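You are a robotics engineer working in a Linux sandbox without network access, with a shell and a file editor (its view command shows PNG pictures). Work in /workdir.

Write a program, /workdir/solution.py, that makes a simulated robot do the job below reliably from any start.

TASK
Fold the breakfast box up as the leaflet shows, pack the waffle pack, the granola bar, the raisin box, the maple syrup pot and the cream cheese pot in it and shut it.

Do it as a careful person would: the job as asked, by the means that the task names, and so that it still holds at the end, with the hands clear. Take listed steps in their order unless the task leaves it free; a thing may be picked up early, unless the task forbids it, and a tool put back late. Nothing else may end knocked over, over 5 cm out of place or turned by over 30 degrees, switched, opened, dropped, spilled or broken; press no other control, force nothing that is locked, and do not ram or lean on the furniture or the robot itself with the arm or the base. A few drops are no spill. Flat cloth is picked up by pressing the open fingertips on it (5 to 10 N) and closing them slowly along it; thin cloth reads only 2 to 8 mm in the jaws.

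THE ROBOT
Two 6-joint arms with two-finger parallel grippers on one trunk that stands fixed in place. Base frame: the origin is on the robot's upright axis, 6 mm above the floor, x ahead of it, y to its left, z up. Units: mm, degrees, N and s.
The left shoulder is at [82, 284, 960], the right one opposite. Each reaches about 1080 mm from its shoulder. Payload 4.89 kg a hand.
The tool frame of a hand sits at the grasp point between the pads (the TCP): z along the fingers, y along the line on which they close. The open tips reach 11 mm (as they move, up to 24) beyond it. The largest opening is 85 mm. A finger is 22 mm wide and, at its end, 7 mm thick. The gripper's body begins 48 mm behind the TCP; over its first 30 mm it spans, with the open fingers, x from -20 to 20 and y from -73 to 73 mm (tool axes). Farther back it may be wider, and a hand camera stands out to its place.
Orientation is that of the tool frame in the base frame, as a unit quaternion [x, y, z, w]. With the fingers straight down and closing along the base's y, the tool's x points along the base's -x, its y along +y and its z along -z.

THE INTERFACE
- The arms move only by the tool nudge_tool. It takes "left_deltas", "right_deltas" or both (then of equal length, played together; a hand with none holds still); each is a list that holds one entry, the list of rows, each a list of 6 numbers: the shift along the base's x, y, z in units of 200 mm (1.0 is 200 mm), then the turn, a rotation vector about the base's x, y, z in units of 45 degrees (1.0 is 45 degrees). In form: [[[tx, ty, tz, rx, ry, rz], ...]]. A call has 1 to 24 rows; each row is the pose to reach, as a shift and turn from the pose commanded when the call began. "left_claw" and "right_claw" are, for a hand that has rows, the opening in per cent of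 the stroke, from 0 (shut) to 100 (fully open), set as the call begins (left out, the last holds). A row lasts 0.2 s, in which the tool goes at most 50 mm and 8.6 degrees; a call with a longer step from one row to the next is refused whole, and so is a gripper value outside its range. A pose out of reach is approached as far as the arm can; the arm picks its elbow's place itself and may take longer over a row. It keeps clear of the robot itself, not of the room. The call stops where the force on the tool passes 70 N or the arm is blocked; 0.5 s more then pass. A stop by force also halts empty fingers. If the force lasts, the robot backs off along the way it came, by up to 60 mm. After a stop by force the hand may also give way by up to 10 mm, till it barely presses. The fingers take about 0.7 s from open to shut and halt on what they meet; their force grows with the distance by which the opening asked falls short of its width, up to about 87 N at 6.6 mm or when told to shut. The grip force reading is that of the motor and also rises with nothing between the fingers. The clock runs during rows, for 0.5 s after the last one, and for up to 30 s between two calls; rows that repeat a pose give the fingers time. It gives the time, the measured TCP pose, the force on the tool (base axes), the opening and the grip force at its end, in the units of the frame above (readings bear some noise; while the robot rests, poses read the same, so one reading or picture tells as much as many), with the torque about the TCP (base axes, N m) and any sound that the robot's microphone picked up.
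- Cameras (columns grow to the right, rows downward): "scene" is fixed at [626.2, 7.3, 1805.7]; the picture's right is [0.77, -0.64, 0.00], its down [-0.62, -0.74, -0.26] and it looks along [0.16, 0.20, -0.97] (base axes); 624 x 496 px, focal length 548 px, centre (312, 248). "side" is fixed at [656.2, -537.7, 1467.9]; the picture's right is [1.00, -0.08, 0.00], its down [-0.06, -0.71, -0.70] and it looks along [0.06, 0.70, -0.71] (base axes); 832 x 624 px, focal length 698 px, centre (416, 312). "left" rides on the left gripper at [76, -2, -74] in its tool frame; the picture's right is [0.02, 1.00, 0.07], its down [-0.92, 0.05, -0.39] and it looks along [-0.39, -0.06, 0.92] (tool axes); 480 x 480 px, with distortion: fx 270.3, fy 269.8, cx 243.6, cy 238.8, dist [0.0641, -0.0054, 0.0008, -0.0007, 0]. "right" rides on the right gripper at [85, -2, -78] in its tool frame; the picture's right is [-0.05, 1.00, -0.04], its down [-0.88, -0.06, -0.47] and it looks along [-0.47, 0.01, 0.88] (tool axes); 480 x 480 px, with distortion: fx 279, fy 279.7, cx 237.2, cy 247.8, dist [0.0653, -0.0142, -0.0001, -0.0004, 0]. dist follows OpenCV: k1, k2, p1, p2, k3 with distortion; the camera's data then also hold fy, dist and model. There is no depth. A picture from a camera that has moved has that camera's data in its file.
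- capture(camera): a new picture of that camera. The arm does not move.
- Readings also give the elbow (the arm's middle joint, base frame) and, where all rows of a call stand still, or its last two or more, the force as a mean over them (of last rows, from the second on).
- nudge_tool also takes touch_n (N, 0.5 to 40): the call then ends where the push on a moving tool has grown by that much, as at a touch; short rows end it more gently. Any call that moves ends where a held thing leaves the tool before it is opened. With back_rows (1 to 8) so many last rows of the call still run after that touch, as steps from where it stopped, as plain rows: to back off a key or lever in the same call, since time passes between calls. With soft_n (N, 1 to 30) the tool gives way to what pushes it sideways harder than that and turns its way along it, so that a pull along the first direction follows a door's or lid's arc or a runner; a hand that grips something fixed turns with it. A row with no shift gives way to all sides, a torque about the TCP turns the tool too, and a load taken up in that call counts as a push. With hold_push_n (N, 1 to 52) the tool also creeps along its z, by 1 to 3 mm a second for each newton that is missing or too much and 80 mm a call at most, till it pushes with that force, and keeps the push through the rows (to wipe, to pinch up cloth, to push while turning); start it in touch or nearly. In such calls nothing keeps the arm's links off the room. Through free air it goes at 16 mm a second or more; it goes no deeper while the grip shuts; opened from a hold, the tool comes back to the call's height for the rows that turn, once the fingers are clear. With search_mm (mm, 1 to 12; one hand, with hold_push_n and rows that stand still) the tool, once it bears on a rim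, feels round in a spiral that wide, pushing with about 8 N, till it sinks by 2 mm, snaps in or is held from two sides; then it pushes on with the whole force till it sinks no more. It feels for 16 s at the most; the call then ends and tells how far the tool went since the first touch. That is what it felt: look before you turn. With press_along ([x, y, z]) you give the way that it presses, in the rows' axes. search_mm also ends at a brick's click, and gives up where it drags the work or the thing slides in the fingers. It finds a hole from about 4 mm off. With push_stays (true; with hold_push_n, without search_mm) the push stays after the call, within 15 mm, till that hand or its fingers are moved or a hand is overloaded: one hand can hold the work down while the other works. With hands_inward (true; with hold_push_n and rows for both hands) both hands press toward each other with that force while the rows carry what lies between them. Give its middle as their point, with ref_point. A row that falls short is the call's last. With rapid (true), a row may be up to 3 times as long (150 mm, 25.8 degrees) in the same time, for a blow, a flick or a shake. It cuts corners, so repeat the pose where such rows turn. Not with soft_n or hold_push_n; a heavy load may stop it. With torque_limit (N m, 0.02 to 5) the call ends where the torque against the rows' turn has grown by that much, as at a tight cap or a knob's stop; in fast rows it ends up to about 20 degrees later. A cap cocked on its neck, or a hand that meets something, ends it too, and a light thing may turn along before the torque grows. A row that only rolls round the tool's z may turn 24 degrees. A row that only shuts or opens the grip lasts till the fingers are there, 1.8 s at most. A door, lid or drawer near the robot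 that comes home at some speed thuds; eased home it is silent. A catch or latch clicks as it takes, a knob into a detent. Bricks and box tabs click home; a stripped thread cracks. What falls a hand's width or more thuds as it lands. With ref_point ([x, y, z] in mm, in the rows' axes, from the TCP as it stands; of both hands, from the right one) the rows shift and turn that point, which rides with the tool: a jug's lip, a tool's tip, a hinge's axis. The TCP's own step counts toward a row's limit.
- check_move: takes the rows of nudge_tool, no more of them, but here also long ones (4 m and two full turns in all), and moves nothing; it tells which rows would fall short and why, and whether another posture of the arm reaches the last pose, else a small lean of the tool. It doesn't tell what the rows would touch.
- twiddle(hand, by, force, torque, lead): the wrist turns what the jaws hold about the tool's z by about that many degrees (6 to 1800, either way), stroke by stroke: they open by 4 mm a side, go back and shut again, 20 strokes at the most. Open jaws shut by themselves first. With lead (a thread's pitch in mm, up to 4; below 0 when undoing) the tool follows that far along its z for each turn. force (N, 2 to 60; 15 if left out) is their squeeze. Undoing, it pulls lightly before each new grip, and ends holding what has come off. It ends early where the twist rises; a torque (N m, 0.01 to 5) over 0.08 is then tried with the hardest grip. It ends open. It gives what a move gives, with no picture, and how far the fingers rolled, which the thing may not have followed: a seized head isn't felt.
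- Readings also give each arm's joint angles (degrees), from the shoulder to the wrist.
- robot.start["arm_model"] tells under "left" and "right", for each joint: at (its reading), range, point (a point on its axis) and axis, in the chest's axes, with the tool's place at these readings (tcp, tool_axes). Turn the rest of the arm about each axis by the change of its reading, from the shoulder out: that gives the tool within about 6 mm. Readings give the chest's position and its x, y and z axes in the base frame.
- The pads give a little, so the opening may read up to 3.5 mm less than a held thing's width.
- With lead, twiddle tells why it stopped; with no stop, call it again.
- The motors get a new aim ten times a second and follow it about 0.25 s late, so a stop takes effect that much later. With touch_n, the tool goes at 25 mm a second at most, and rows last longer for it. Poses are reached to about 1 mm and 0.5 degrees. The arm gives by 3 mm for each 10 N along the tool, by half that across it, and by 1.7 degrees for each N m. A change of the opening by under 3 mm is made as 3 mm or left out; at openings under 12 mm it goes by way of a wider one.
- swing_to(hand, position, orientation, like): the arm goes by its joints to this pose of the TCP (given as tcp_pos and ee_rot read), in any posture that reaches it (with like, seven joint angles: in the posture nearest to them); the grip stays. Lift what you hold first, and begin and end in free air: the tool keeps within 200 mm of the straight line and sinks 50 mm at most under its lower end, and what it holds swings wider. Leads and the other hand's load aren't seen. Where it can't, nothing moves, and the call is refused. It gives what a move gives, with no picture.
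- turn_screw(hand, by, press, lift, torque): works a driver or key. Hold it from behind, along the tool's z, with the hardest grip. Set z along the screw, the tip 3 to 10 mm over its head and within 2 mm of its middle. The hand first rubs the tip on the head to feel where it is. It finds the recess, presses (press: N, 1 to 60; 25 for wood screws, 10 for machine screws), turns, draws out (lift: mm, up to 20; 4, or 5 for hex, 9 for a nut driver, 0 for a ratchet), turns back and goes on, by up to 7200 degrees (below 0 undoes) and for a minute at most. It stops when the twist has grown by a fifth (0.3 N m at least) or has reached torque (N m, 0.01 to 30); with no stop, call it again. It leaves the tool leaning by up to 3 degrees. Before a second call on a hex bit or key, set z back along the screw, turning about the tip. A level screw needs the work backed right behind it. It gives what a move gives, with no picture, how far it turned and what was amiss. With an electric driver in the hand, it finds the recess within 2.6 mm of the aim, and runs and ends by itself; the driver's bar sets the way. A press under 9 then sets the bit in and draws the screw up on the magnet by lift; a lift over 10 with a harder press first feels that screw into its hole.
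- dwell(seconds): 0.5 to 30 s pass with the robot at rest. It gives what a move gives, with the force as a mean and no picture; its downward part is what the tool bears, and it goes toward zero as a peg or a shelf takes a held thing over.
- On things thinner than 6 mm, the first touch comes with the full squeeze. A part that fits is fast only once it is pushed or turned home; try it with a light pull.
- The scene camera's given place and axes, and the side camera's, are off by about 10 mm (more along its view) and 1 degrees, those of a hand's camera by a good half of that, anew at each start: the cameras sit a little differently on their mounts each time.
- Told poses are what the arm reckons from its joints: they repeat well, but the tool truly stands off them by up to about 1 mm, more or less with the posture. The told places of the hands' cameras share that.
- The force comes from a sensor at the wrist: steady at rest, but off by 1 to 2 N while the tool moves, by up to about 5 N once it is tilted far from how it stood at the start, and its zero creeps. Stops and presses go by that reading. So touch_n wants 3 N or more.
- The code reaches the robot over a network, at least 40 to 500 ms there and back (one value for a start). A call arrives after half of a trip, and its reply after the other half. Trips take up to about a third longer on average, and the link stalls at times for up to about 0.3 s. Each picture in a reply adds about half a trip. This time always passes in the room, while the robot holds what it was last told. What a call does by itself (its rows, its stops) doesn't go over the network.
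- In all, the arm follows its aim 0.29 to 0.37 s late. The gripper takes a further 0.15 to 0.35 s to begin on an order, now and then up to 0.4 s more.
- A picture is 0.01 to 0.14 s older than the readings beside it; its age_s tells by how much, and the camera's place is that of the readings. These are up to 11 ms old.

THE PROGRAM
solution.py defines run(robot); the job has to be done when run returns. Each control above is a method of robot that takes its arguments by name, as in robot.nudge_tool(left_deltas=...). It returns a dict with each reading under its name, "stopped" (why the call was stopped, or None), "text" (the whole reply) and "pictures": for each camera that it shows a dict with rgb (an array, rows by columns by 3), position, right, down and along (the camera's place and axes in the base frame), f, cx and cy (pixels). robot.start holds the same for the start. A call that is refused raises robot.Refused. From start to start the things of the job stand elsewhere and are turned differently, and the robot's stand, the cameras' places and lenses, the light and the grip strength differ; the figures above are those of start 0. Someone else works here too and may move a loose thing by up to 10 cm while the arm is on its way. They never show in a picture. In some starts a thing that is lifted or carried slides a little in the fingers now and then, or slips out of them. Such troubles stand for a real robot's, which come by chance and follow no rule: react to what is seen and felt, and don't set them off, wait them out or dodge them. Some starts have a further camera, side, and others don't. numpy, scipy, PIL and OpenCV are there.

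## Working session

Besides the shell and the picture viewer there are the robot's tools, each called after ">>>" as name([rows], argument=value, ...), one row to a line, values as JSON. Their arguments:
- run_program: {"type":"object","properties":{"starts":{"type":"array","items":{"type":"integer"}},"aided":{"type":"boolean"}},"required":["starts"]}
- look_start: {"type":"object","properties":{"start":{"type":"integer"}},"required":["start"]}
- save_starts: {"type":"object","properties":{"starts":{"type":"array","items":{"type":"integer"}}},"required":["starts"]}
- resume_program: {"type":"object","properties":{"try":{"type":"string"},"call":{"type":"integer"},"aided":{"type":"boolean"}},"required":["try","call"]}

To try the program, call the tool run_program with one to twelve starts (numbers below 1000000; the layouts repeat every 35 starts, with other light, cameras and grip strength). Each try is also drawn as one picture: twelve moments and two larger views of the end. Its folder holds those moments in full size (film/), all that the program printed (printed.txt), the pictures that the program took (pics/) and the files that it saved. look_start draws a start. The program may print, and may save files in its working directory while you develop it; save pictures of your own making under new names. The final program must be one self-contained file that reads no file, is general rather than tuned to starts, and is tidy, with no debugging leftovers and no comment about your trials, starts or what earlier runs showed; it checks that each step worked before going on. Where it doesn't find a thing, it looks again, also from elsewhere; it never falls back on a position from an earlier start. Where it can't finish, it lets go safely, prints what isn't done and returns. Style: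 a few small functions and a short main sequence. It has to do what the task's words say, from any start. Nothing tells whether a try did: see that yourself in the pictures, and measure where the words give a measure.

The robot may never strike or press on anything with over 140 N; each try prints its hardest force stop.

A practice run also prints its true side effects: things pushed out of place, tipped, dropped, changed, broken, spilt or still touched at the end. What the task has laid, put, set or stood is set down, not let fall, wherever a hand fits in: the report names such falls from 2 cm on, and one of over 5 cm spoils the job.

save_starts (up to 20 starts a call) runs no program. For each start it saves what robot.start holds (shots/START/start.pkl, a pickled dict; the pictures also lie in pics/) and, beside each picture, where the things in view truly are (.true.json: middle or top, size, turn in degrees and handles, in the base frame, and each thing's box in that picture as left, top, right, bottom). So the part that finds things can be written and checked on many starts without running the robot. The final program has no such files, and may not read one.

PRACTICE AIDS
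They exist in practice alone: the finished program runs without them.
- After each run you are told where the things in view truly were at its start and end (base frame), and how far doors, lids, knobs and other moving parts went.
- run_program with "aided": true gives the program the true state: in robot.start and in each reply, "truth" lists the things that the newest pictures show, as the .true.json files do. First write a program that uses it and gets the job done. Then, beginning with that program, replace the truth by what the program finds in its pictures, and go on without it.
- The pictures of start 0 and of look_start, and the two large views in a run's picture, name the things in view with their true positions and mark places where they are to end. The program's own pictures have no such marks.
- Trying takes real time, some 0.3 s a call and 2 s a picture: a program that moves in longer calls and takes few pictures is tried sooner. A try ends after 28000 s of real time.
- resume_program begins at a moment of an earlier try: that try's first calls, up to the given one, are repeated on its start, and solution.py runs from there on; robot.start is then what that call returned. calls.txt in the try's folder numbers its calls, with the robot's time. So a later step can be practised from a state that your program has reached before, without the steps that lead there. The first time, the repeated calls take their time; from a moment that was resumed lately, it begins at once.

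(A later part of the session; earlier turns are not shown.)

```bash
cd /workdir && sed -n 1,420p solution.py
```

```text
"""Folds the breakfast box in the leaflet's order, packs the five pieces of food in it and shuts it.

Lengths are in mm and angles in degrees. In the box's frame, x leads away from the robot and y toward the lid.
"""
from itertools import takewhile

import cv2
import numpy as np
from scipy.ndimage import correlate1d, map_coordinates
from scipy.optimize import least_squares, minimize
from scipy.spatial.transform import Rotation

X, Y, Z = np.eye(3)
DOWN = Rotation.from_quat([0, 1, 0, 0])     # fingers down, closing along y, camera toward -x


class Failed(Exception):
    """A step that could not be done."""


# ---------------------------------------------------------------- geometry

def vec(*values):
    return np.array(values, float)


def turn(axis, degrees):
    return Rotation.from_rotvec(np.radians(degrees) * axis)


def polar(radius, degrees):
    return turn(Z, degrees).apply(radius * X)


def bearing(way):
    return np.degrees(np.arctan2(way[1], way[0]))


def attitude(camera, toward=0.0, lean=0.0):
    """Fingers down, the camera at one bearing and the wrist leaning toward another."""
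    return turn(polar(1, toward + 90), lean) * turn(Z, camera - 180) * DOWN


def fingertip(gap=0.0, finger=0):
    """Tool point between the tips, or at the inner edge of the +y or -y finger's tip."""
    return vec(0, finger * gap / 2, np.sqrt(57.15 ** 2 - (gap / 2 - 5.7) ** 2) - 32.85)


def arc(radius, angle, behind=1.8):
    """Point behind a panel that is raised by an angle, in its crease's frame (x leads out along the flat panel)."""
    return 1.5 * Z + turn(Y, -angle).apply((radius, 0, -behind))


class Frame:
    """A place and a heading on the table."""

    def __init__(self, origin, yaw=0.0):
        self.put(origin, yaw)

    def put(self, origin, yaw):
        self.origin, self.yaw, self.rot = vec(*origin), yaw, turn(Z, yaw)

    def world(self, points):
        return self.origin + np.asarray(points) @ self.rot.as_matrix().T

    def local(self, points):
        return (points - self.origin) @ self.rot.as_matrix()

    def child(self, x, y, yaw=0.0, z=0.0):
        return Frame(self.world((x, y, z)), self.yaw + yaw)

    def toward(self, goal, steps=20):
        return [Frame(origin, yaw) for origin, yaw
                in zip(np.linspace(self.origin, goal.origin, steps), np.linspace(self.yaw, goal.yaw, steps))]


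# ---------------------------------------------------------------- the box

def cut_blank():
    """Each panel's parent, crease (x, y, outward bearing) and outline on the flat blank; y leads to the lid."""
    def band(parent, y0, y1, half0, half1):
        return parent, (0, y0, 90 * np.sign(y0)), [(-half0, y0), (half0, y0), (half1, y1), (-half1, y1)]

    panels = {"base": band(None, -91.5, 91.5, 101.5, 101.5),
              "front wall": band("base", -91.5, -144.6, 101.5, 101.5),
              "wall top": band("front wall", -144.6, -151.4, 98.5, 98.5),
              "inner wall": band("wall top", -151.4, -202.6, 98.5, 95.5),
              "back wall": band("base", 91.5, 144.6, 101.5, 101.5),
              "lid": band("back wall", 144.6, 317.8, 97, 97),
              "flap": band("lid", 317.8, 362.6, 92.5, 80.5)}
    side = [(101.5, -88.2), (154.5, -88.2), (154.5, 88.2), (101.5, 88.2)]
    ear = [(104.3, 88.2), (152.8, 88.2), (152.8, 128), (143, 148), (104.3, 148)]
    wing = [(97, 149), (106, 152.5), (114, 158.5), (124, 169), (133, 183), (142, 200), (142, 293), (97, 311.5)]
    for s, name in ((-1, "left"), (1, "right")):
        panels[f"{name} side"] = "base", (101.5 * s, 0, 90 - 90 * s), side * vec(s, 1)
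        panels[f"{name} wing"] = "lid", (97 * s, 255, 90 - 90 * s), wing * vec(s, 1)
        for e, end in ((-1, "front"), (1, "back")):
            panels[f"{name} {end} ear"] = f"{name} side", (101.5 * s, 88.2 * e, 90 * e), ear * vec(s, e)
    return panels


PANELS = cut_blank()


def dotted(outline, spacing=5.0):
    corners = np.array(outline, float)
    return np.vstack([np.linspace(a, b, int(np.linalg.norm(b - a) / spacing) + 1, endpoint=False)
                      for a, b in zip(corners, np.roll(corners, -1, 0))])


class Box(Frame):
    """Where the box lies, how far each crease is folded, and which panels are too loose to measure from."""

    def __init__(self, origin, yaw):
        super().__init__(origin, yaw)
        self.angles, self.loose = dict.fromkeys(PANELS, 0.0), set()

    def crease(self, name):
        return self.child(*PANELS[name][1])

    def room(self, points):
        """How far points stay off the walls and the sloping lid with its wings."""
        x, y, z = self.local(points).T
        inside, outside = np.minimum(100 - abs(x), 85 - abs(y - 1)), np.maximum(abs(x) - 103, abs(y) - 93)
        along, _, above = turn(Y, self.angles["back wall"]).apply(self.crease("back wall").local(points)).T
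        walls, lid = np.max([inside, outside, z - 56], 0), np.max([abs(x) - 103, 55 - along, above - 45], 0)
        return min(walls.min(), lid.min()) if self.angles["front wall"] else np.inf

    def faces(self, view):
        """The outline of that face of each panel which is turned to the camera."""
        placed, faces = {None: (Rotation.identity(), 0.0)}, {}
        for name, (parent, (x, y, outward), outline) in PANELS.items():
            rot, shift = placed[parent]
            pivot, bend = vec(x, y, 1.5), turn(polar(1, outward - 90), self.angles[name])
            placed[name] = rot, shift = rot * bend, shift + rot.apply(pivot - bend.apply(pivot))
            points, normal = rot.apply(np.insert(dotted(outline), 2, 1.5, axis=1)) + shift, rot.apply(Z)
            faces[name] = points + 1.5 * normal * np.sign((self.local(view.eye) - points[0]) @ normal)
        return faces

    def shape(self, view):
        """The pixels that the box should cover."""
        mask = np.zeros(view.card.shape, np.uint8)
        for face in self.faces(view).values():
            cv2.fillPoly(mask, [view.project(self.world(face)).round().astype(np.int32)], 1)
        return cv2.morphologyEx(mask, cv2.MORPH_CLOSE, disc(5))

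    def rim(self, view):
        """Points of the firm panels that should lie on the box's silhouette."""
        points = np.vstack([face for name, face in self.faces(view).items() if name not in self.loose])
        return points[view.sample(cv2.erode(self.shape(view), disc(2)), self.world(points), 0) == 0]


# ---------------------------------------------------------------- seeing

def disc(radius):
    return cv2.getStructuringElement(cv2.MORPH_ELLIPSE, (2 * radius + 1, 2 * radius + 1))


class View:
    """A picture at twice its size, with the teal card picked out; mount corrects the camera's told place."""

    def __init__(self, picture, mount=np.zeros(6)):
        self.camera, self.mount, self.eye = picture, mount, vec(*picture["position"])
        self.rgb = cv2.resize(np.asarray(picture["rgb"], np.float32), None, fx=2, fy=2)
        red, green, blue = cv2.split(cv2.GaussianBlur(self.rgb, (0, 0), 1.2))
        teal = (green + blue) / 2 - red
        rough = ((np.minimum(green, 1.2 * blue) - red > 0.2 * green + 4) & (blue < 1.35 * green)).astype(np.uint8)
        halfway = teal > (cv2.dilate(teal, disc(5)) + cv2.erode(teal, disc(5))) / 2
        card = np.where(cv2.morphologyEx(rough, cv2.MORPH_GRADIENT, disc(3)), halfway, rough)
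        self.card = cv2.morphologyEx(cv2.morphologyEx(card, cv2.MORPH_OPEN, disc(2)), cv2.MORPH_CLOSE, disc(5))
        self.bare = (self.card == 0) & (red > 60)
        self.distance = (cv2.distanceTransform(1 - self.card, cv2.DIST_L2, 5)
                         - cv2.distanceTransform(self.card, cv2.DIST_L2, 5))

    def project(self, points):
        c = self.camera
        axes = Rotation.from_rotvec(self.mount[3:], degrees=True).as_matrix() @ [c["right"], c["down"], c["along"]]
        x, y, depth = np.moveaxis((points - self.eye) @ axes.T + self.mount[:3], -1, 0)
        x, y = (np.clip(v / np.maximum(depth, 1), -1.2, 1.2) for v in (x, y))
        k1, k2, p1, p2, k3 = c.get("dist", np.zeros(5))
        r = x * x + y * y
        k = 1 + r * (k1 + r * (k2 + r * k3)) + 2 * (p1 * y + p2 * x)
        return 2 * np.stack([(x * k + p2 * r) * c["f"] + c["cx"],
                             (y * k + p1 * r) * c.get("fy", c["f"]) + c["cy"]], -1) + 0.5

    def sample(self, image, points, outside):
        u, v = np.moveaxis(self.project(points), -1, 0)
        return map_coordinates(image, [v, u], order=1, cval=outside)

    def colours(self, grid):
        return cv2.remap(self.rgb, self.project(grid).astype(np.float32), None, cv2.INTER_LINEAR)


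def grid(xs, ys, z=0.0):
    return np.stack(np.broadcast_arrays(xs[None, :], ys[:, None], z), -1)


def roundness(image, radius):
    """How much of a circle round each pixel runs along an edge."""
    slope = cv2.Sobel(image, -1, 1, 0) + 1j * cv2.Sobel(image, -1, 0, 1)
    edges = (slope ** 2).sum(-1) / ((abs(slope) ** 2).sum(-1) + 1000)
    steps = np.arange(-radius, radius + 1)
    offsets = steps + 1j * steps[:, None]
    ring = (offsets / radius) ** 2 * (abs(abs(offsets) - radius) < 0.7)
    return (cv2.filter2D(edges.real, -1, ring.real) + cv2.filter2D(edges.imag, -1, ring.imag)) / abs(ring).sum()


def misfit(view, points):
    return np.minimum(abs(view.sample(view.distance, points, 99)), 20).mean(-1)


def search(box, view, span, swing):
    """Tries places and headings round the box's own, and moves it to the best."""
    rim, steps = box.rim(view)[::3], np.arange(-span, span + 1, 10.0)
    shifts, best = grid(steps, steps).reshape(-1, 1, 3), []
    for yaw in box.yaw + np.arange(-swing, swing + 1, 4.0):
        costs = misfit(view, Frame(box.origin, yaw).world(rim) + shifts)
        best.append((costs.min(), yaw, box.origin + shifts[costs.argmin(), 0]))
    _, yaw, origin = min(best, key=lambda entry: entry[0])
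    box.put(origin, yaw)


def fit(box, views, mounts=(), height=False):
    """Lays the box's rim on the card's edge, adjusting the mounts too; gives the share of the rim that agrees."""
    spread = np.tile([5, 5, 10, 0.6, 0.6, 0.6], len(mounts))

    def errors(values):
        box.put((*values[:2], values[2] if height else box.origin[2]), values[3])
        for mount, value in zip(mounts, values[4:].reshape(-1, 6)):
            mount[:] = value
        return np.concatenate([view.sample(view.distance, box.world(rim), 99) for view, rim in zip(views, rims)]
                              + [values[4:] / spread] * 8)

    for scale in (8, 3, 1.5):
        rims = [box.rim(view) for view in views]
        rims = [rim[abs(view.sample(view.distance, box.world(rim), 99)) < 5 * scale] for view, rim in zip(views, rims)]
        if sum(map(len, rims)) < 20:
            return 0.0
        start = np.concatenate([box.origin, [box.yaw], *mounts])
        found = least_squares(lambda d: errors(start + d - 1), np.ones(len(start)), diff_step=0.02,
                              loss="cauchy", f_scale=scale, max_nfev=25)
        left = errors(start + found.x - 1)[:sum(map(len, rims))]
    return np.sum(abs(left) < 4) / sum(np.sum(view.sample(view.card, box.world(box.rim(view)), 9) < 9) + 1 for view in views)


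def find_edge(inside, views):
    """The table's edge behind a frame that lies on it, as a frame whose x leads onto the table."""
    woods = [np.where(view.card, np.nan, view.rgb @ vec(1, 0, -0.8)) for view in views]
    xs, found = np.arange(-350, -20, 2.0), []
    for yaw in inside.yaw + np.arange(-15, 15, 0.5):
        points = Frame(inside.origin, yaw).world(grid(xs, np.arange(-500, 400, 10.0)))
        seen = np.vstack([view.sample(wood, points, np.nan) for view, wood in zip(views, woods)])
        steps = np.nansum(np.clip(correlate1d(seen, np.repeat([-0.2, 0.2], 5)), -80, 80), 0)
        found.append((steps.max(), yaw, xs[steps.argmax()]))
    _, yaw, x = max(found)
    return Frame(inside.origin, yaw).child(x, 0)


# ---------------------------------------------------------------- the food

BROWN, CREAM, GREY = (105, 55, 25), (235, 225, 200), np.full(3, 1 / 3, np.float32)
FOOD = {    # usual size, word on the label, its letters' height, the label's colour and its ink
    "waffle pack": ((100, 50, 20), "WAFFLES", 13, (230, 175, 70), BROWN),
    "granola bar": ((100, 32, 18), "GRANOLA", 12, (75, 150, 50), CREAM),
    "raisin box": ((50, 36, 18), "RAISINS", 7, (105, 55, 140), CREAM),
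    "maple syrup pot": ((44, 44, 19), "MAPLE", 10, (175, 80, 25), CREAM),
    "cream cheese pot": ((44, 44, 19), "CHEESE", 10, (65, 125, 190), CREAM)}


class Item(Frame):
    """A piece of food: the middle of its top, the way its label reads, and its size."""

    def __init__(self, name):
        super().__init__((0, 0, 0))
        self.name, self.usual, self.round = name, vec(*FOOD[name][0]), name.endswith("pot")
        self.size, self.known, self.missed = self.usual, False, []

    def outline(self):
        corners = [polar(0.5, a) for a in range(0, 360, 30)] if self.round else [polar(0.707, a) for a in range(45, 360, 90)]
        return dotted(corners * self.size) - 10 * Z

    def room(self, points):
        """How far points stay off the item."""
        x, y, z = self.local(points).T
        length, width, _ = self.size / 2
        return np.maximum(np.hypot(x, y) - width if self.round else np.maximum(abs(x) - length, abs(y) - width), z).min()

    def label(self, step):
        """The label, drawn with so many millimetres to a pixel."""
        (length, width, _), word, letters, colour, ink = FOOD[self.name]
        image, text = np.zeros((4 * width, 4 * length), np.float32), np.zeros((100, 500), np.uint8)

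        def patch(half, top, height):
            return image[int(4 * top):int(4 * (top + height)), int(2 * length - 4 * half):int(2 * length + 4 * half)]

        if self.round:
            patch(12, 10, 4)[:] = 0.5
        else:
            patch(length / 2, 0, 0.28 * width)[:] = 1
            patch(0.55 * width if length > 60 else 12, 0.09 * width, 0.14 * width)[:] = 0.6
        cv2.putText(text, word, (10, 80), cv2.FONT_HERSHEY_SIMPLEX if self.round else cv2.FONT_HERSHEY_TRIPLEX, 2.5, 1, 7)
        x, y, w, h = cv2.boundingRect(text)
        line = patch(14.7 if self.round else 0.402 * length, 0.53 * width - letters / 2, letters)
        line[:] = cv2.resize(text[y:y + h, x:x + w], line.shape[::-1])
        image = cv2.resize(cv2.GaussianBlur(image, (0, 0), 2 + 2 * step), (length // step, width // step))
        rows, columns = (8 // step, 6 // step) if self.round else (2 // step, 2 // step)
        return (colour + image[rows:-rows, columns:-columns, None] * (vec(*ink) - colour)).astype(np.float32)

    def likeness(self, image, label, step):
        """How well each place in an image matches the label: as a whole, in its lettering and in its tint."""
        def detail(picture):
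            if self.round:      # keeps the light letters, but not the edge of a glare or a plank
                picture = cv2.morphologyEx(picture, cv2.MORPH_TOPHAT, disc(8 // step))
            return picture - cv2.GaussianBlur(picture, (0, 0), 5 / step)

        rows, columns, _ = label.shape
        seen, drawn = detail(cv2.GaussianBlur(image @ GREY, (0, 0), 0.7)), detail(label @ GREY)
        seen[::2, ::2] += 12        # keeps plain ground from matching anything
        whole, lettering = (cv2.matchTemplate(seen[top:], drawn[top:], cv2.TM_CCOEFF_NORMED) for top in (0, int(0.36 * rows)))
        tint = cv2.blur(image - (image @ GREY)[..., None], (columns, rows), anchor=(0, 0))[:len(whole), :len(whole[0])]
        wanted = label.mean((0, 1)) - label.mean()
        agreement = tint @ wanted / (np.linalg.norm(tint, axis=-1) * np.linalg.norm(wanted) + 1)
        return 0.3 * whole + 0.7 * np.minimum(whole, lettering + 0.1) - 0.5 * np.maximum(0.8 - agreement, 0)

    def candidates(self, view, middle, span, others):
        """The places and headings round a spot on the table that look most like the label, other items apart."""
        label, steps, found = self.label(2), np.arange(-span, span + 1, 2.0), []
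        for yaw in range(0, 360, 4):
            scale = 1.035 if yaw % 8 else 0.965
            points = Frame(middle + self.usual[2] * Z, yaw).world(scale * grid(steps, -steps))
            image = view.colours(points)
            scores = self.likeness(image, label, 2)
            rows, columns = scores.shape
            places = (points[:rows, :columns] + points[-rows:, -columns:]) / 2
            for other in others:
                scores[(abs(other.local(places)) < other.size / 2 + 8).all(-1)] = 0
            if self.round:
                scores *= roundness(image, 11)[len(label) // 2:, len(label[0]) // 2:][:rows, :columns] > 0.5
            found.append((scores.max(), places.reshape(-1, 3)[scores.argmax()], yaw))
        best = []
        for score, place, yaw in sorted(found, key=lambda entry: -entry[0]):
            if score > 0.1 and all(np.linalg.norm(place - other[0]) > 20 or abs(yaw - other[1]) > 45 for other in best):
                best.append((place, yaw))
        return best[:5]

    def measure(self, view, place, yaw):
        """Fits the label closely, from a rough place and heading of the top."""
        label = self.label(1)
        rows, columns, _ = label.shape
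        points = grid(np.arange(columns) - (columns - 1) / 2, (rows - 1) / 2 - np.arange(rows))

        def mismatch(values):
            seen = view.colours(Frame((*values[:2], place[2]), values[2]).world(points * values[3] / 100))
            return -self.likeness(seen, label, 1)[0, 0]

        start = vec(*place[:2], yaw, 100)
        found = minimize(mismatch, start, method="Nelder-Mead", bounds=list(zip(start - 12, start + 12)),
                         options={"initial_simplex": start + 3 * np.eye(5, 4) - 1, "xatol": 0.1, "fatol": 1e-3})
        return -found.fun, vec(*found.x[:2], place[2]), found.x[2], found.x[3] / 100

    def lies_still(self, view):
        match, place, yaw, _ = self.measure(view, self.origin, self.yaw)
        return match > 0.33 and np.linalg.norm(place - self.origin) < 5 and (self.round or abs(yaw - self.yaw) < 4)

    def spot(self, looks, span, food):
        """Takes the best match in some (view, middle) pairs for the item; gives how far it is better than need be."""
        others, close = [other for other in food if other.known and other is not self], len(looks) == 1
        found = [self.measure(view, *pose) for view, middle in looks for pose in self.candidates(view, middle, span, others)]
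        if close:       # favours the place where the item is expected
            match, *pose = self.measure(looks[0][0], self.origin, self.yaw)
            found.append((match + 0.05 * self.known, *pose))
        match, place, yaw, scale = max(found, key=lambda entry: entry[0], default=(0, self.origin, self.yaw, 1))
        margin = match - (0.66 if self.round else 0.6)
        if margin > 0 or not close:
            self.put(place, yaw)
            self.size, self.known = self.usual * scale, margin > 0
        return margin


# ---------------------------------------------------------------- moving

class Hand:
    """One arm with its gripper and camera."""

    def __init__(self, robot, name, readings):
        self.robot, self.name, self.readings = robot, name, readings
        self.side = 1 if name == "left" else -1
        self.shoulder, self.mount, self.aim, self.clicks = vec(60, 420 * self.side, 960), np.zeros(6), self.pose(), 0

    def pose(self):
        return vec(*self.readings[self.name + "_tcp_pos"]), Rotation.from_quat(self.readings[self.name + "_ee_rot"])

    def force(self):
        return vec(*self.readings[self.name + "_contact_force"])

    def gap(self):
        return self.readings[self.name + "_finger_gap"]

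    def holds(self):
        """Whether the fingers bear on something, if ever so lightly."""
        total = self.readings[self.name + "_grip_force"]
        for count in range(1, 6):
            if total < 0.4 * count:
                return False
            self.wait(0.5)
            total += self.readings[self.name + "_grip_force"]
        return total / 6 > 0.9

    def where(self, frame, tip=fingertip()):
        position, rot = self.pose()
        return frame.local(position + rot.apply(tip))

    def posture(self, position, rot):
        """The reach that the arm has to spare at a pose, and its last joint's angle."""
        wrist = position - 242 * rot.apply(Z) - self.shoulder
        across = polar(1, bearing(wrist) + self.side * np.degrees(np.arcsin(133 / np.hypot(*wrist[:2]))) + 90)
        ahead, seen = np.cross(rot.apply(Z), across), rot.inv().apply(across)
        spare = 817 - np.linalg.norm(wrist - (wrist @ across) * across - 100 * ahead / np.linalg.norm(ahead))
        return spare, np.degrees(np.arctan2(seen[0], seen[1]))
```

```bash
cd /workdir && sed -n 420,760p solution.py
```

```text
    def reaches(self, frame, *way, tip=fingertip(), margin=6):
        postures = [self.posture(*pose) for pose in poses_of(frame, way, tip)]
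        return all(spare > margin and abs(roll) < 172 for spare, roll in postures)

    def note(self, reply):
        self.readings.update(reply)
        self.clicks += reply["text"].count("click")
        return reply["text"]

    def follow(self, way, gap=None, step=45.0, **feel):
        """Goes straight through TCP poses; tells whether it got there rather than ending at a touch."""
        poses, (p0, r0) = [], self.aim
        for p, r in way:
            twist = (r * r0.inv()).as_rotvec()
            count = int(max(np.linalg.norm(p - p0) / step, np.degrees(np.linalg.norm(twist)) / 8)) + 1
            poses += [(p0 + (p - p0) * t, Rotation.from_rotvec(twist * t) * r0) for t in np.arange(1, count + 1) / count]
            p0, r0 = p, r
        claw = {} if gap is None else {self.name + "_claw": float(np.clip(gap / 0.85, 0, 100))}
        for first in range(0, len(poses), 24):
            (p0, r0), part = self.aim, poses[first:first + 24]
            rows = [[*(p - p0) / 200, *(r * r0.inv()).as_rotvec(degrees=True) / 45] for p, r in part]
            text = self.note(self.robot.nudge_tool(**{self.name + "_deltas": [rows]}, **claw, **feel))
            self.aim, claw = part[-1], {}
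            if self.readings["stopped"] or "out of reach" in text:
                self.aim = self.pose()
                lags = [np.linalg.norm(p - self.aim[0]) + 100 * (r * self.aim[1].inv()).magnitude() for p, r in part]
                if "left the tool" in text:
                    return self.follow(poses[first + np.argmin(lags):], gap, step, **feel)
                if feel:
                    return False
                if lags[-1] > 5:
                    raise Failed(f"the {self.name} hand stopped: {self.readings['stopped'] or 'out of reach'}")
        return True

    def move(self, frame, *way, tip=fingertip(), **options):
        """Takes a point of the tool through (point, attitude) pairs given in a frame."""
        return self.follow(poses_of(frame, way, tip), **options)

    def shift(self, by=0.0, **options):
        return self.follow([(self.aim[0] + by, self.aim[1])], **options)

    def wait(self, seconds):
        self.note(self.robot.dwell(seconds=seconds))

    def grip(self, gap):
        self.shift(gap=gap)
        self.wait(0.5)
        return self.gap()

    def press(self, frame, rot, force=45.0, above=10):
        """Comes down on a spot with shut fingers and stays there, pushing straight down."""
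        self.fly(frame, above * Z, rot, gap=0)
        free = self.force()
        while (self.force() - free)[2] < 5:
            if self.where(frame)[2] < -25:
                raise Failed(f"the {self.name} hand felt nothing to press on")
            self.shift(-4 * Z)
        for share in (0.6, 1, 1):
            self.shift((self.force() - free - share * force * Z) / (4, 4, 2.5), step=5)

    def rise(self, by=25.0, **options):
        """Goes straight up, off whatever it was pressing on."""
        self.follow([(self.pose()[0] + height * Z, self.aim[1]) for height in (1, 1, 6, by)], step=15, **options)
        self.wait(0.5)
        self.aim = self.pose()

    def fly(self, frame, point, rot, tip=fingertip(), height=100.0, **options):
        """Goes up, across and down to a point, turning the way that the wrist allows."""
        (p0, r0), (p1, r1) = self.aim, *poses_of(frame, [(point, rot)], tip)
        over0, over1 = (vec(*p[:2], max(p[2], frame.origin[2] + height + 24)) for p in (p0, p1))
        yaw = 2 * bearing((r1 * r0.inv()).as_quat()[::-1])
        yaw += 360 * round((self.posture(p0, r0)[1] - self.posture(p1, r1)[1] - yaw) / 360)
        tilt, across = (r1 * (turn(Z, yaw) * r0).inv()).as_rotvec(), []
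        for t in np.linspace(0, 1, 5):
            p, r = over0 + (over1 - over0) * t, Rotation.from_rotvec(tilt * t) * turn(Z, yaw * t) * r0
            across.append((p + polar(1.2 * max(5 - self.posture(p, r)[0], 0), bearing(self.shoulder - p)), r))
        self.follow(across + [(p1, r1)], **options)

    def view(self):
        return View(self.robot.capture(camera=self.name)["pictures"][self.name], self.mount)

    def look(self, point, distance=250.0, roll=0.0, lean=0):
        """Takes a picture with the fingers pointing at a spot, leaning as far as the reach calls for."""
        home, spot = bearing(self.shoulder - point), Frame(point)
        for lean in range(lean, 46, 5):
            rot = attitude(180 + roll, home, lean)
            if self.reaches(spot, (rot.apply(-distance * Z), rot)):
                break
        self.fly(spot, rot.apply(-distance * Z), rot, gap=85)
        self.wait(0.5)
        return self.view()

    def park(self):
        spot = Frame((520, 450 * self.side, 1010))
        if np.linalg.norm(self.where(spot)) > 10:
            self.rise()
            self.fly(spot, 0 * Z, DOWN, height=0)


def poses_of(frame, way, tip):
    return [(frame.world(point) - (frame.rot * rot).apply(tip), frame.rot * rot) for point, rot in way]


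# ---------------------------------------------------------------- finding the box

def overview(left, right):
    """The scene camera's picture, with the arms out of the way."""
    left.park()
    right.park()
    return View(left.robot.capture(camera="scene")["pictures"]["scene"])


def survey(left, right):
    """Finds the blank, feels the table's height and learns from the blank how the hands' cameras sit."""
    for _ in range(3):
        box, scene, views = Box((800, 150, 740), 15), overview(left, right), []
        search(box, scene, 280, 70)
        fit(box, [scene])
        left.press(box, attitude(180, 90, 25), above=25)
        box.put(box.origin + (left.where(box)[2] - 3.3) * Z, box.yaw)
        left.rise()
        for hand, y, roll in ((left, 80, 0), (right, 0, 30)):
            views += [hand.look(box.world((0, y, 0)) - 50 * abs(way) * X, 260, roll + 90 * way, 0 if way else 25)
                      for way in (-1, 0, 1)]
            hand.park()
        search(box, views[1], 140, 30)
        if fit(box, views, [left.mount, right.mount]) > 0.7:
            scene = overview(left, right)
            scene.mount = np.zeros(6)
            fit(box, views + [scene], [scene.mount])
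            return box, find_edge(Frame(box.origin), views + [scene])
    raise Failed("the blank was not found")


def locate(hand, box, x=0, y=0, agreement=0.5):
    """Looks at a part of the box, in other ways too if need be, and corrects where the box is thought to lie."""
    known = box.origin, box.yaw
    for distance, roll in ((200, 0), (250, 40), (250, -40)):
        view = hand.look(box.world((x, y, 0)), distance, roll, 15)
        for span in (0, 120):
            search(box, view, span, span / 5)
            if fit(box, [view]) > agreement:
                return view
            box.put(*known)
    raise Failed("the box was lost from sight")


def crease_angle(hand, box, name, angles, x=0, y=0):
    """Looks at the box and gives that angle of a crease which explains the picture best."""
    def mismatch(angle):
        box.angles[name] = angle
        covered = box.shape(view) > 0
        return int(view.bare[covered].sum()) - int(view.card[covered].sum())

    view, expected = locate(hand, box, x, y, 0.3), box.angles[name]
    seen, box.angles[name] = min(angles, key=mismatch), expected
    return seen


# ---------------------------------------------------------------- folding

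SETBACK = (53, -55)     # from where the tray is folded, over the table's edge, to where it is packed


def scoop(hand, crease, width, finger, push):
    """Rubs a flat panel's edge upward with the inside of a finger, so that it stays a little raised; gives the width felt."""
    def felt(angle):
        return crease.rot.inv().apply(hand.force() - free) @ turn(Y, -angle).apply(X)

    tip, rot = fingertip(85, finger), attitude(90 * finger, 0, 5)
    hand.fly(crease, (width + 7, 0, 8), rot, tip=tip, gap=85, height=80)
    free = hand.force()
    hand.move(crease, ((width + 7, 0, -4), rot), tip=tip, step=6)
    level = hand.where(crease, tip)[2]
    level = level - 1.2 if level > -2.3 else -4.8 - level       # beyond the table's edge nothing bears the finger
    for radius in np.arange(width, width - 16, -1.5):
        hand.move(crease, ((radius, 0, level), rot), tip=tip, step=3)
        if felt(0) > push - 2:
            break
    reached = hand.where(crease, tip)[0] + 1.5
    for angle in range(0, 36, 6):
        radius += np.clip((felt(angle) - push) / 4, -1, 1)
        hand.move(crease, (arc(radius, angle + 6), rot), tip=tip, step=2)
    hand.move(crease, ((width + 10, 0, 30), rot), tip=tip)
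    return np.clip(reached, width - 4, width + 2)


def bend(hand, crease, width, finger, angle):
    """Pushes a lifted panel over from beneath and holds it there while its crease sets."""
    def at(a):
        return arc(width - np.interp(a, [5, 45, 70], [5, 7, 11]), a), attitude(90 * finger, 0, np.interp(a, [50, 120], [15, 25]))

    tip, asked = fingertip(85, finger), angle
    hand.move(crease, ((width + 10, 0, 1), at(0)[1]), *map(at, np.linspace(1, angle, 20)), tip=tip)
    for _ in range(4):
        x, _, z = hand.where(crease, tip)
        asked = min(asked + angle - bearing((x, z - 1.5)), angle + 16)
        hand.move(crease, at(asked), tip=tip)
        hand.wait(2)
    hand.move(crease, *map(at, np.linspace(angle, 55, 5)), (at(55)[0] + 50 * Z, at(55)[1]), tip=tip)


def fold_panel(hand, box, name, along, finger, angle):
    """Stands a flat panel up; the card springs back to three fifths of the angle."""
    _, (x, y, outward), outline = PANELS[name]
    width, spot = np.max((outline - vec(x, y)) @ polar(1, outward)[:2]), (0.75 * x + 75, 0.7 * y + 80 * hand.side)
    for farther, push in ((0, 16), (6, 20), (12, 24), (3, 20), (9, 28)):
        locate(hand, box, *spot)
        crease = box.crease(name).child(0, along + farther * finger)
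        bend(hand, crease, scoop(hand, crease, width, finger, push), finger, angle)
        box.loose |= {other for other in PANELS if name in (other, PANELS[other][0])}
        box.angles[name] = 0.6 * angle
        seen = crease_angle(hand, box, name, range(0, 120, 5), *spot)
        box.loose.remove(name)
        if seen > 40:
            return
        box.angles[name] = seen
    raise Failed(f"the {name} would not fold")


def drag(hand, box, goal, x, y, rot):
    """Takes the box by a standing wall and slides it to another place."""
    for _ in range(3):
        locate(hand, box)
        hand.fly(box, (x, y, 25), rot, gap=45, height=80)
        held = hand.grip(0) > 1
        if held:
            hand.follow([poses_of(frame, [((x, y, 25), rot)], fingertip())[0] for frame in box.toward(goal)])
            box.put(goal.origin, goal.yaw)
        hand.grip(40)
        hand.rise(60)
        if held:
            return
    raise Failed("the box could not be taken by its wall")


def ear_way(name, camera, *angles):
    """Grips on an upright ear as it swings in, in the box's frame."""
    x, y, outward = PANELS[name][1]
    headings = outward + np.sign(x * y) * vec(*angles)
    return [(vec(x, y, 36) + polar(33, heading), attitude(heading + camera)) for heading in headings]


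def fold_ear(hand, box, name):
    swing = np.linspace(0, 147, 22)
    camera = 180 if hand.reaches(box, *ear_way(name, 180, *swing), margin=-50) else 0
    hand.fly(box, *ear_way(name, camera, -12)[0], gap=50, height=80)
    hand.move(box, *ear_way(name, camera, 0), gap=0)
    hand.wait(0.5)
    hand.move(box, *ear_way(name, camera, *swing))
    hand.wait(7)
    if hand.gap() < 1:
        raise Failed(f"the {name} was not in the fingers")
    hand.move(box, *ear_way(name, camera, *np.linspace(147, 88, 9)))
    hand.grip(25)
    hand.rise(45)
    box.angles[name] = 90


def roll_front(hand, box):
    """Lifts the front wall where it overhangs the table and rolls its inner wall over the ears."""
    crease, under = box.crease("front wall"), attitude(-90, -50, 45)
    corner, middle = crease.child(0, -88), crease.child(0, -25)
    hand.fly(corner, arc(90, 0, 25) - 47 * Y, under, gap=0)
    hand.move(corner, *[(arc(90, a, 25 - a / 4), under) for a in np.linspace(0, 75, 12)])
    hand.move(corner, (arc(100, 30, 25), under))
    hand.move(middle, ((115, 0, 45), attitude(-90, 0, 25)))
    hand.move(middle, *[(arc(88, a, 6), attitude(-90, 0, 31 - a / 5)) for a in np.linspace(30, 90, 10)])
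    roll = [(arc(35, a, np.interp(a, [90, 180], [6, 3])) + (-1, 0, 53), attitude(-90, 0, max(0, (180 - a) / 7)))
            for a in range(95, 231, 5)]
    hand.move(middle, *roll)
    hand.wait(7)
    hand.move(middle, *roll[:-14:-4], ((-25, 0, 100), attitude(-90)))


def lock_front(hand, holder, box):
    """Straddles the doubled wall, stands it up, pinches it and presses its tabs into their slots."""
    def astride(angle, inward, radius):
        return arc(radius, angle, -inward), attitude(-90, 0, 90 - angle)

    middle, tip = box.crease("front wall").child(0, -25), fingertip(44)
    hand.move(middle, astride(53, 16, 80), tip=tip, gap=44)
    hand.move(middle, astride(53, 16, 62), astride(60, 16, 48), astride(75, 20, 45), astride(90, 20, 42),
              astride(90, 20, 28), tip=tip, step=5)
    holder.park()
    for gap, inward, radius in ((36, 16, 20), (30, 13, 6), (0, 3.4, 6)):
        hand.move(middle, astride(90, inward, radius), tip=fingertip(gap), gap=gap, step=3)
    for _ in range(60):         # the tabs rub on the base, so a weak grip takes its time
        hand.wait(5)
        if hand.gap() < 12:
            break
    if not 5 < hand.gap() < 12:
        raise Failed("the front wall could not be pinched flat")
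    hand.grip(40)
    hand.rise(65)
    for force in (25, 55):
        hand.press(middle.child(-6, 0, z=55), attitude(-90), force)
        hand.wait(2)
        hand.rise()
        if hand.clicks + holder.clicks >= 2:
            return box.angles.update({"front wall": 90, "wall top": 90, "inner wall": 90})
    raise Failed("the front wall's tabs did not click home")


def folding_places(right, edge):
    """Where the front wall overhangs the table and the right hand still reaches the farthest ear."""
    way = ear_way("right front ear", 0, *range(0, 150, 20))
    for y in range(300, -500, -10):
        if min(right.posture(*pose)[0] for pose in poses_of(edge.child(62, y), way, fingertip())) > 20:
            return [edge.child(62, y - nearer) for nearer in (60, 40, 20, 0)]
    raise Failed("the table is out of reach")


def fold_tray(left, right, box, place):
    """Sides, ears and front wall; one hand holds the base down while the other folds."""
    right.park()
    locate(left, box, 0, 70)
    left.press(box.child(50, -15), attitude(180, 90, 25))
    fold_panel(right, box, "left side", 50, 1, 150)
    left.park()
    drag(right, box, place, -101.5, -45, attitude(-90, -90, 20))
    locate(right, box)
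    right.press(box.child(-25, 0), attitude(180, -100, 25))
    fold_panel(left, box, "right side", 30, 1, 150)
    fold_ear(left, box, "right back ear")
    fold_ear(left, box, "left back ear")
    right.park()
    locate(left, box, 0, 70)
    left.press(box.child(-10, 25), attitude(180, 100, 25))
    locate(right, box, 0, -90)
    fold_ear(right, box, "right front ear")
    fold_ear(right, box, "left front ear")
    right.park()
    left.rise()
    left.press(box.child(15, 25), attitude(180, 95, 22))
    locate(right, box, 0, -90)
    roll_front(right, box)
    lock_front(right, left, box)
```

```bash
cd /workdir && sed -n 760,1074p solution.py
```

```text
# ---------------------------------------------------------------- packing

SLOTS = {   # x, y and heading in the box: room for the fingers between the items, and for wings and flap at the walls
    "raisin box": (-15, 60, 0), "waffle pack": (-45, -19, 90), "granola bar": (15, -19, 90),
    "cream cheese pot": (62, 35, 0), "maple syrup pot": (62, -30, 0)}
WORK_AREA = vec(*[(x, y, 0) for y in range(-204, 364, 9) for x in np.linspace(-1, 1, 30) * (102 if y < -150 else 155 if y < -90 else 175)])


def slot(box, item):
    return [box.child(*SLOTS[item.name], item.usual[2] + 3)]


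def gripper(gap):
    """Points on the outside of the fingers, the body and the camera, from the middle of the tips."""
    back = np.arange(0, 86, 3.5)
    x, y = np.interp(back, [38, 45], [11, 20]), gap / 2 + np.interp(back, [0, 18, 49, 85], [7, 9, 22, 42])
    return np.vstack([np.c_[a * x, b * y, -back] for a in (-1, 0, 1) for b in (-1, 1)]
                     + [(a, b, -d) for a, d in ((100, 85), (-60, 100)) for b in (-25, 0, 25)])


class Grasp:
    """A way to take an item: the camera's bearing on it, the lean away from the camera and the shift along it."""

    def __init__(self, hand, item, camera, lean, along):
        across = 0 if item.size[0] < 60 and (camera + 45) % 180 > 90 else 1
        self.skew = 0 if item.round else (camera + 90 * across) % 180 - 90
        self.hand, self.item, self.rot = hand, item, attitude(camera, camera + 180, lean)
        skew, tilt = np.radians(min(abs(self.skew), 60)), np.radians(abs(lean))
        self.width = item.size[across] / np.cos(skew) + (22 * np.cos(tilt) + 15 * np.tan(tilt)) * np.tan(skew)
        self.fits = abs(self.skew) <= 30 and self.width + 4 < np.hypot(*item.size[:2])
        self.tip = fingertip(min(self.width, 85)) - 6 * Z
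        self.point = vec(along, 0, 4 + 11 * np.sin(tilt) + 6 * np.cos(tilt) - item.usual[2])
        self.cost = abs(lean) + 9 * abs(self.skew) + abs(along) + 4 * hand.side + 3 * (1 - across)

    def misses(self):
        """How often the item has been missed with the hand in about this attitude."""
        return sum((self.rot * rot.inv()).magnitude() < 0.3 for rot in self.item.missed)

    def room(self, frame, things, play):
        """How far the opened hand stays off other things when the item lies at a frame; below 0 if out of reach."""
        if not self.hand.reaches(frame, (self.point, self.rot), (self.point + 70 * Z, self.rot), tip=self.tip):
            return -1
        points = frame.world(self.point + self.rot.apply(gripper(self.width + play) + 6 * Z))
        return min(8, *(thing.room(points) for thing in things if thing is not self.item))

    def carry_goal(self, things, targets, exact):
        """The first target at which the hand has room, turned so that it has the most."""
        for target in targets:
            turned = [target.child(0, 0, yaw) for yaw in range(0, 360, 180 if exact and not self.item.round else 10)]
            best = max(turned, key=lambda frame: self.room(frame, things, 6))
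            if self.room(best, things, 6) > 0:
                return best
        return None

    def turn_goal(self, things):
        """Fingers that stand askew would lose the item; they only turn it on the table, so that it can be taken squarely."""
        turned = [self.item.child(0, 0, np.sign(self.skew) * yaw) for yaw in range(10, abs(self.skew) + 21, 5)]
        return [None, *takewhile(lambda frame: self.room(frame, things, 6) > 0, turned)][-1]


def plan_move(hands, item, targets, exact, box, food=()):
    """The plainest grasp that serves both where the item lies and at a target; an exact target keeps its heading."""
    things, leans = [box, *food], range(-20, 51, 10)
    grasps = [Grasp(hand, item, camera, lean, along) for hand in hands for camera in range(0, 360, 10)
              for lean in (leans[1:4] if hand.side > 0 and box.angles["front wall"] else leans)     # the arm crosses the box
              for along in ((0, -25, 25) if item.size[0] > 60 else (0,))]
    rooms = {grasp: grasp.room(item, things, 12) for grasp in grasps if (grasp.cost < 30 if exact else grasp.fits)}
    for grasp in sorted((g for g in rooms if rooms[g] > 0), key=lambda g: g.cost - 3 * rooms[g] + 30 * g.misses()):
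        goal = grasp.turn_goal(things) if grasp.skew else grasp.carry_goal(things, targets, exact)
        if goal:
            return grasp, goal
    return None


def lift_off(hand, width):
    """Tries ever smaller openings until the item just comes up; the jaws make no fine steps, so they open in between."""
    for gap in np.arange(width + 1.5, width - 7, -0.25):
        hand.shift(gap=gap + 4)
        hand.grip(gap)
        if hand.holds():
            hand.shift(10 * Z, step=2)
            if hand.holds():
                return True
            hand.shift(-10 * Z, step=2)
    return False


def transfer(grasp, target):
    """Brings the item to the target, unless a last look shows that it has been moved; tells whether it took the item."""
    hand, item, pose, tip = grasp.hand, grasp.item, (grasp.point, grasp.rot), grasp.tip
    hand.fly(item, grasp.point + 30 * Z, grasp.rot, tip=tip, gap=grasp.width + 12)
    hand.wait(0.5)
    if not (item.lies_still(hand.view()) and hand.move(item, pose, tip=tip, step=2, touch_n=4)):
        return False
    if grasp.skew:
        hand.grip(grasp.width + 3)
        return hand.follow([poses_of(frame, [pose], tip)[0] for frame in item.toward(target)])
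    if not lift_off(hand, grasp.width):
        return False
    height = 78 if target.origin[2] > item.origin[2] + 1 else 42
    hand.fly(target, grasp.point + 30 * Z, grasp.rot, tip=tip, height=height, step=25)
    hand.move(target, pose, tip=tip, step=2, touch_n=4)
    return True


class Table:
    """The food on the table, and the two hands that move it."""

    def __init__(self, hands, box, edge):
        self.hands, self.box, self.edge, self.food = hands, box, edge, [Item(name) for name in SLOTS]
        self.end = 0.0      # how far along its edge the table goes to the right

    def take_over(self, hand):
        for other in self.hands:
            if other is not hand:
                other.park()
        return hand

    def look(self, point, distance, roll=0):
        spot = vec(*point[:2], self.edge.origin[2])
        hand = max(self.hands, key=lambda hand: min(hand.posture(spot, DOWN)[0], -20) - 20 * hand.side)
        return self.take_over(hand).look(spot, distance, roll + 15 - 15 * hand.side), spot

    def scan(self, items):
        """Looks all over the table, and again from other sides, until the items are found."""
        for roll, ys in ((0, (-450, -230)), (50, (-450, -250, -50, 150)), (-50, (-550, -350, -150, 50))):
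            looks = [self.look(self.edge.world((x, y, 0)), 260, roll) for y in ys for x in (130, 310)]
            items = [item for item in items if not self.recognise(item, looks)]
            if not items:
                return [view for view, _ in looks]
        raise Failed(f"the {items[0].name} was not found")

    def recognise(self, item, looks):
        """Whether the item shows in some wide looks; a doubtful match on a small pot is settled from close by."""
        margin = item.spot(looks, 260, self.food)
        return margin > 0 or item.round and margin > -0.2 and self.make_out(item, (0, 45, -45))

    def make_out(self, item, rolls):
        """Measures an item from close by, from one side after another, as its label may glare."""
        return any(item.spot([self.look(item.origin, 130, roll)], 130, self.food) > 0 for roll in rolls)

    def find(self, item):
        if not self.make_out(item, (0, 45, -45)):
            self.scan([item])
            if not self.make_out(item, (0, 90, -90, 45, -45, 22, -22)):
                raise Failed(f"the {item.name} could not be made out")

    def move(self, item, targets, exact=False):
        plan = plan_move(self.hands, item, targets, exact, self.box, self.food)
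        if plan:
            grasp, target = plan
            hand = self.take_over(grasp.hand)
            if transfer(grasp, target):
                item.put(target.origin, target.yaw)
            else:
                item.missed.append(grasp.rot)
            hand.grip(max(grasp.width + 6, hand.gap()))
            hand.rise(70)
            self.find(item)
        return bool(plan)

    def put_aside(self, item, keep_off):
        """Moves an item to the nearest place within easy reach where it has room all round."""
        spots = [self.edge.child(x, y, 0, item.usual[2]) for x in range(65, 340, 10) for y in np.arange(self.end + 70, 0, 10)]
        others = np.vstack([keep_off] + [other.world(other.outline()) for other in self.food if other is not item])
        spots = [spot for spot in spots if self.hands[1].posture(spot.origin, DOWN)[0] > 15
                 and np.hypot(*(others - spot.origin).T[:2]).min() > np.hypot(*item.size[:2]) / 2 + 14]
        self.move(item, sorted(spots, key=lambda spot: np.linalg.norm(spot.origin - item.origin))[:60:3])

    def clear(self, places):
        """Finds the food, picks the place with the least of it in the blank's way, and fetches what is in the way or far off."""
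        end = find_edge(self.edge.child(250, -420, 90), self.scan(self.food))
        self.end = self.edge.local(end.origin)[1]
        swept = {place: np.vstack([frame.world(WORK_AREA) for frame in self.box.toward(place)]) for place in places}
        place = min(places, key=lambda place: sum(item.room(swept[place]) < 5 for item in self.food))
        tray = Box(place.child(*SETBACK).origin, place.yaw)
        tray.angles.update({"front wall": 90, "back wall": 30})
        for item in 5 * self.food:
            if item.room(swept[place]) < 5 or not plan_move(self.hands, item, slot(tray, item), True, tray):
                self.find(item)
                self.put_aside(item, swept[place])
        return place

    def packed(self, item):
        x, y, _ = self.box.local(item.world(item.outline())).T
        return abs(x).max() < 92 and -78 < y.min() and y.max() < 89

    def pack(self):
        for item in 3 * list(np.repeat(self.food, 2)):
            if not self.packed(item):
                locate(self.take_over(self.hands[1]), self.box)
                self.find(item)
                if not self.move(item, slot(self.box, item), exact=True):
                    self.put_aside(item, self.box.world(WORK_AREA))
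        if not all(map(self.packed, self.food)):
            raise Failed("not in the box: " + ", ".join(item.name for item in self.food if not self.packed(item)))


# ---------------------------------------------------------------- back wall and lid

COVER = {"back wall", "lid", "flap", "left wing", "right wing"}


def lid_sprung_back(right, box):
    """Measures how far up the back wall stays by itself; only the shut lid holds it upright."""
    box.loose, box.angles["back wall"] = set(COVER), 35
    box.angles["back wall"] = crease_angle(right, box, "back wall", range(0, 70, 3), 0, 40)
    return box.angles["back wall"]


def raise_back_wall(left, right, box):
    """Lifts the lid where it overhangs the table and creases the back wall upright."""
    locate(right, box)
    right.press(box.child(0, 10), attitude(180, -100, 25))
    corner, under = box.crease("back wall").child(0, 118), attitude(90, 30, 50)
    way = [((235, 20, -30), under)] + [(arc(194, a, 32 - a / 3.6), under) for a in np.linspace(0, 95, 17)]
    left.fly(corner, *way[0], gap=0)
    left.move(corner, *way)
    left.wait(7)
    left.move(corner, *way[::-1])
    left.park()
    right.rise()
    if lid_sprung_back(right, box) < 15:
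        raise Failed("the back wall did not go up")


def fold_lid(left, right, box):
    """Tips the box onto its lid, stands the wings and the flap up, and tips it back."""
    locate(right, box)
    right.press(box.child(0, 186), attitude(180, -110, 28), above=85)
    box.loose, box.angles["back wall"] = set(PANELS) - COVER, 0
    fold_panel(left, box, "right wing", 0, 1, 158)
    fold_panel(left, box, "left wing", 0, -1, 158)
    fold_panel(left, box, "flap", 0, 1, 120)
    left.park()
    right.park()
    left.press(box.child(0, 20), attitude(180, 100, 25), 10, above=65)
    left.park()
    if lid_sprung_back(right, box) < 15:
        raise Failed("the box did not tip back onto its base")


def push_upright(left, box):
    """Gets behind the half-raised lid and pushes it upright."""
    way = [((x, 0, 35), attitude(90, 0, 55)) for x in (280, 205)]
    way += [(arc(205, a, np.interp(a, [25, 70], [15, 6])), attitude(90, 0, 58 - a / 7)) for a in np.linspace(20, 90, 12)]
    left.fly(box.crease("back wall"), *way[0], gap=0, height=230)
    left.move(box.crease("back wall"), *way)


def shut(left, right, box):
    """One finger brings the lid down while the other backs the wall; the right hand tucks the flap in."""
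    def on_lid(angle):
        point = arc(72, 90 + angle, np.interp(angle, [0, 60], [4.5, 1])) + 53.1 * Z
        return point, attitude(90, 0, min(48, np.degrees(np.arccos((2.5 - point[0]) / 85))))

    left.park()
    locate(right, box)
    crease, tip, rot = box.crease("back wall"), fingertip(85, -1), attitude(180, -90, 50)
    right.press(box.child(0, -84, z=53), rot, 20, above=14)
    push_upright(left, box)
    left.move(crease, ((45, 0, 135), attitude(90, 0, 48)))
    left.grip(85)
    left.move(crease, *map(on_lid, range(0, 61, 4)), tip=tip)
    right.rise(10)
    right.move(box, ((0, -125, 72), rot))
    left.move(crease, on_lid(66), on_lid(72), tip=tip)
    right.move(box, *[((0, y, z), rot) for y, z in ((-105, 80), (-92, 74), (-80, 71))], step=5)
    left.move(crease, on_lid(80), tip=tip, step=2)
    right.move(box, *[((0, y, z), rot) for y, z in ((-120, 70), (-120, 35), (-101, 35))])
    left.move(crease, on_lid(85), on_lid(90), tip=tip, step=2)
    left.wait(7)
    left.shift(crease.rot.apply((15, 0, 15)))
    right.move(box, ((0, -130, 35), rot))
    left.park()
    box.angles.update(dict.fromkeys(box.loose, 90))
    box.loose = set()
    if crease_angle(right, box, "lid", range(50, 96, 2)) < 84:
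        raise Failed("the lid did not stay down")


# ---------------------------------------------------------------- the job

def let_go(hand):
    """Opens the fingers a little and takes the hand clear."""
    try:
        if hand.holds():
            hand.grip(hand.gap() + 15)
        hand.park()
    except (Failed, hand.robot.Refused) as trouble:
        print(f"The {hand.name} hand could not be parked: {trouble}")


def run(robot):
    readings = dict(robot.start)
    left, right = hands = Hand(robot, "left", readings), Hand(robot, "right", readings)
    to_do = ["folding the box", "packing the food", "shutting the box"]
    try:
        box, edge = survey(left, right)
        table = Table(hands, box, edge)
        place = table.clear(folding_places(right, edge))
        fold_tray(left, right, box, place)
        raise_back_wall(left, right, box)
        drag(right, box, place.child(*SETBACK), 0, -88, attitude(180))
        fold_lid(left, right, box)
        to_do.pop(0)
        table.pack()
        to_do.pop(0)
        shut(left, right, box)
        print("The box is folded, packed and shut.")
    except (Failed, robot.Refused) as trouble:
        print(f"Not done: {', '.join(to_do)}; {trouble}")
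    for hand in hands:
        let_go(hand)
```

```bash
cd /workdir && for d in runs/061_*; do echo $d $(ls $d/pics/*.png | tail -5 | xargs -n1 basename | tr '\n' ' '); cat $d/printed.txt; done; cat m.py
```

```text
runs/061_start420 862_right.png 865_right.png 902_right.png 905_right.png 935_right.png
The box is folded, packed and shut.
runs/061_start421 817_right.png 820_right.png 865_right.png 868_right.png 899_right.png
The box is folded, packed and shut.
runs/061_start424 925_right.png 928_right.png 934_left.png 993_right.png 996_right.png
The box is folded, packed and shut.
runs/061_start434 901_right.png 904_right.png 945_right.png 948_right.png 978_right.png
The box is folded, packed and shut.
runs/061_start435 859_right.png 863_right.png 906_right.png 910_right.png 940_right.png
The box is folded, packed and shut.
runs/061_start436 783_right.png 786_right.png 823_right.png 826_right.png 857_right.png
The box is folded, packed and shut.
runs/061_start438 897_right.png 900_right.png 948_right.png 951_right.png 982_right.png
The box is folded, packed and shut.
runs/061_start442 892_right.png 945_right.png 948_right.png 951_right.png 958_left.png
The box is folded, packed and shut.
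runs/061_start448 826_right.png 829_right.png 873_right.png 876_right.png 907_right.png
The box is folded, packed and shut.
runs/061_start451 763_right.png 767_right.png 811_right.png 814_right.png 844_right.png
The box is folded, packed and shut.
import sys,cv2,numpy as np
# m.py out cols scale files...
out,cols,sc=sys.argv[1],int(sys.argv[2]),float(sys.argv[3])
ims=[]
for f in sys.argv[4:]:
    im=cv2.imread(f); im=cv2.resize(im,None,fx=sc,fy=sc,interpolation=cv2.INTER_CUBIC if sc>1 else cv2.INTER_AREA)
    cv2.putText(im,'/'.join(f.split('/')[-3::2]),(4,14),0,.45,(0,255,255),1); ims.append(im)
H=max(i.shape[0] for i in ims);W=max(i.shape[1] for i in ims)
ims=[cv2.copyMakeBorder(i,0,H-i.shape[0],0,W-i.shape[1],0) for i in ims]
while len(ims)%cols: ims.append(np.zeros_like(ims[0]))
cv2.imwrite(out,np.vstack([np.hstack(ims[i:i+cols]) for i in range(0,len(ims),cols)]))
```

```bash
cd /workdir && ls runs/061_start442/pics/*.png | xargs -n1 basename | sort -n | tail -6; ls runs/061_start424/pics/*.png | xargs -n1 basename | sort -n | tail -6
A=""; B=""; for d in runs/061_*; do a=$(ls $d/pics | grep png | sort -n | tail -2 | head -1); b=$(ls $d/pics | grep png | sort -n | tail -1); A="$A $d/pics/$a"; B="$B $d/pics/$b"; done
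python3 m.py /tmp/before.png 4 0.85 $A; python3 m.py /tmp/after.png 4 0.85 $B
```

```text
1032_right.png
1035_right.png
1039_right.png
1081_right.png
1084_right.png
1115_right.png
925_right.png
928_right.png
934_left.png
993_right.png
996_right.png
1027_right.png
```

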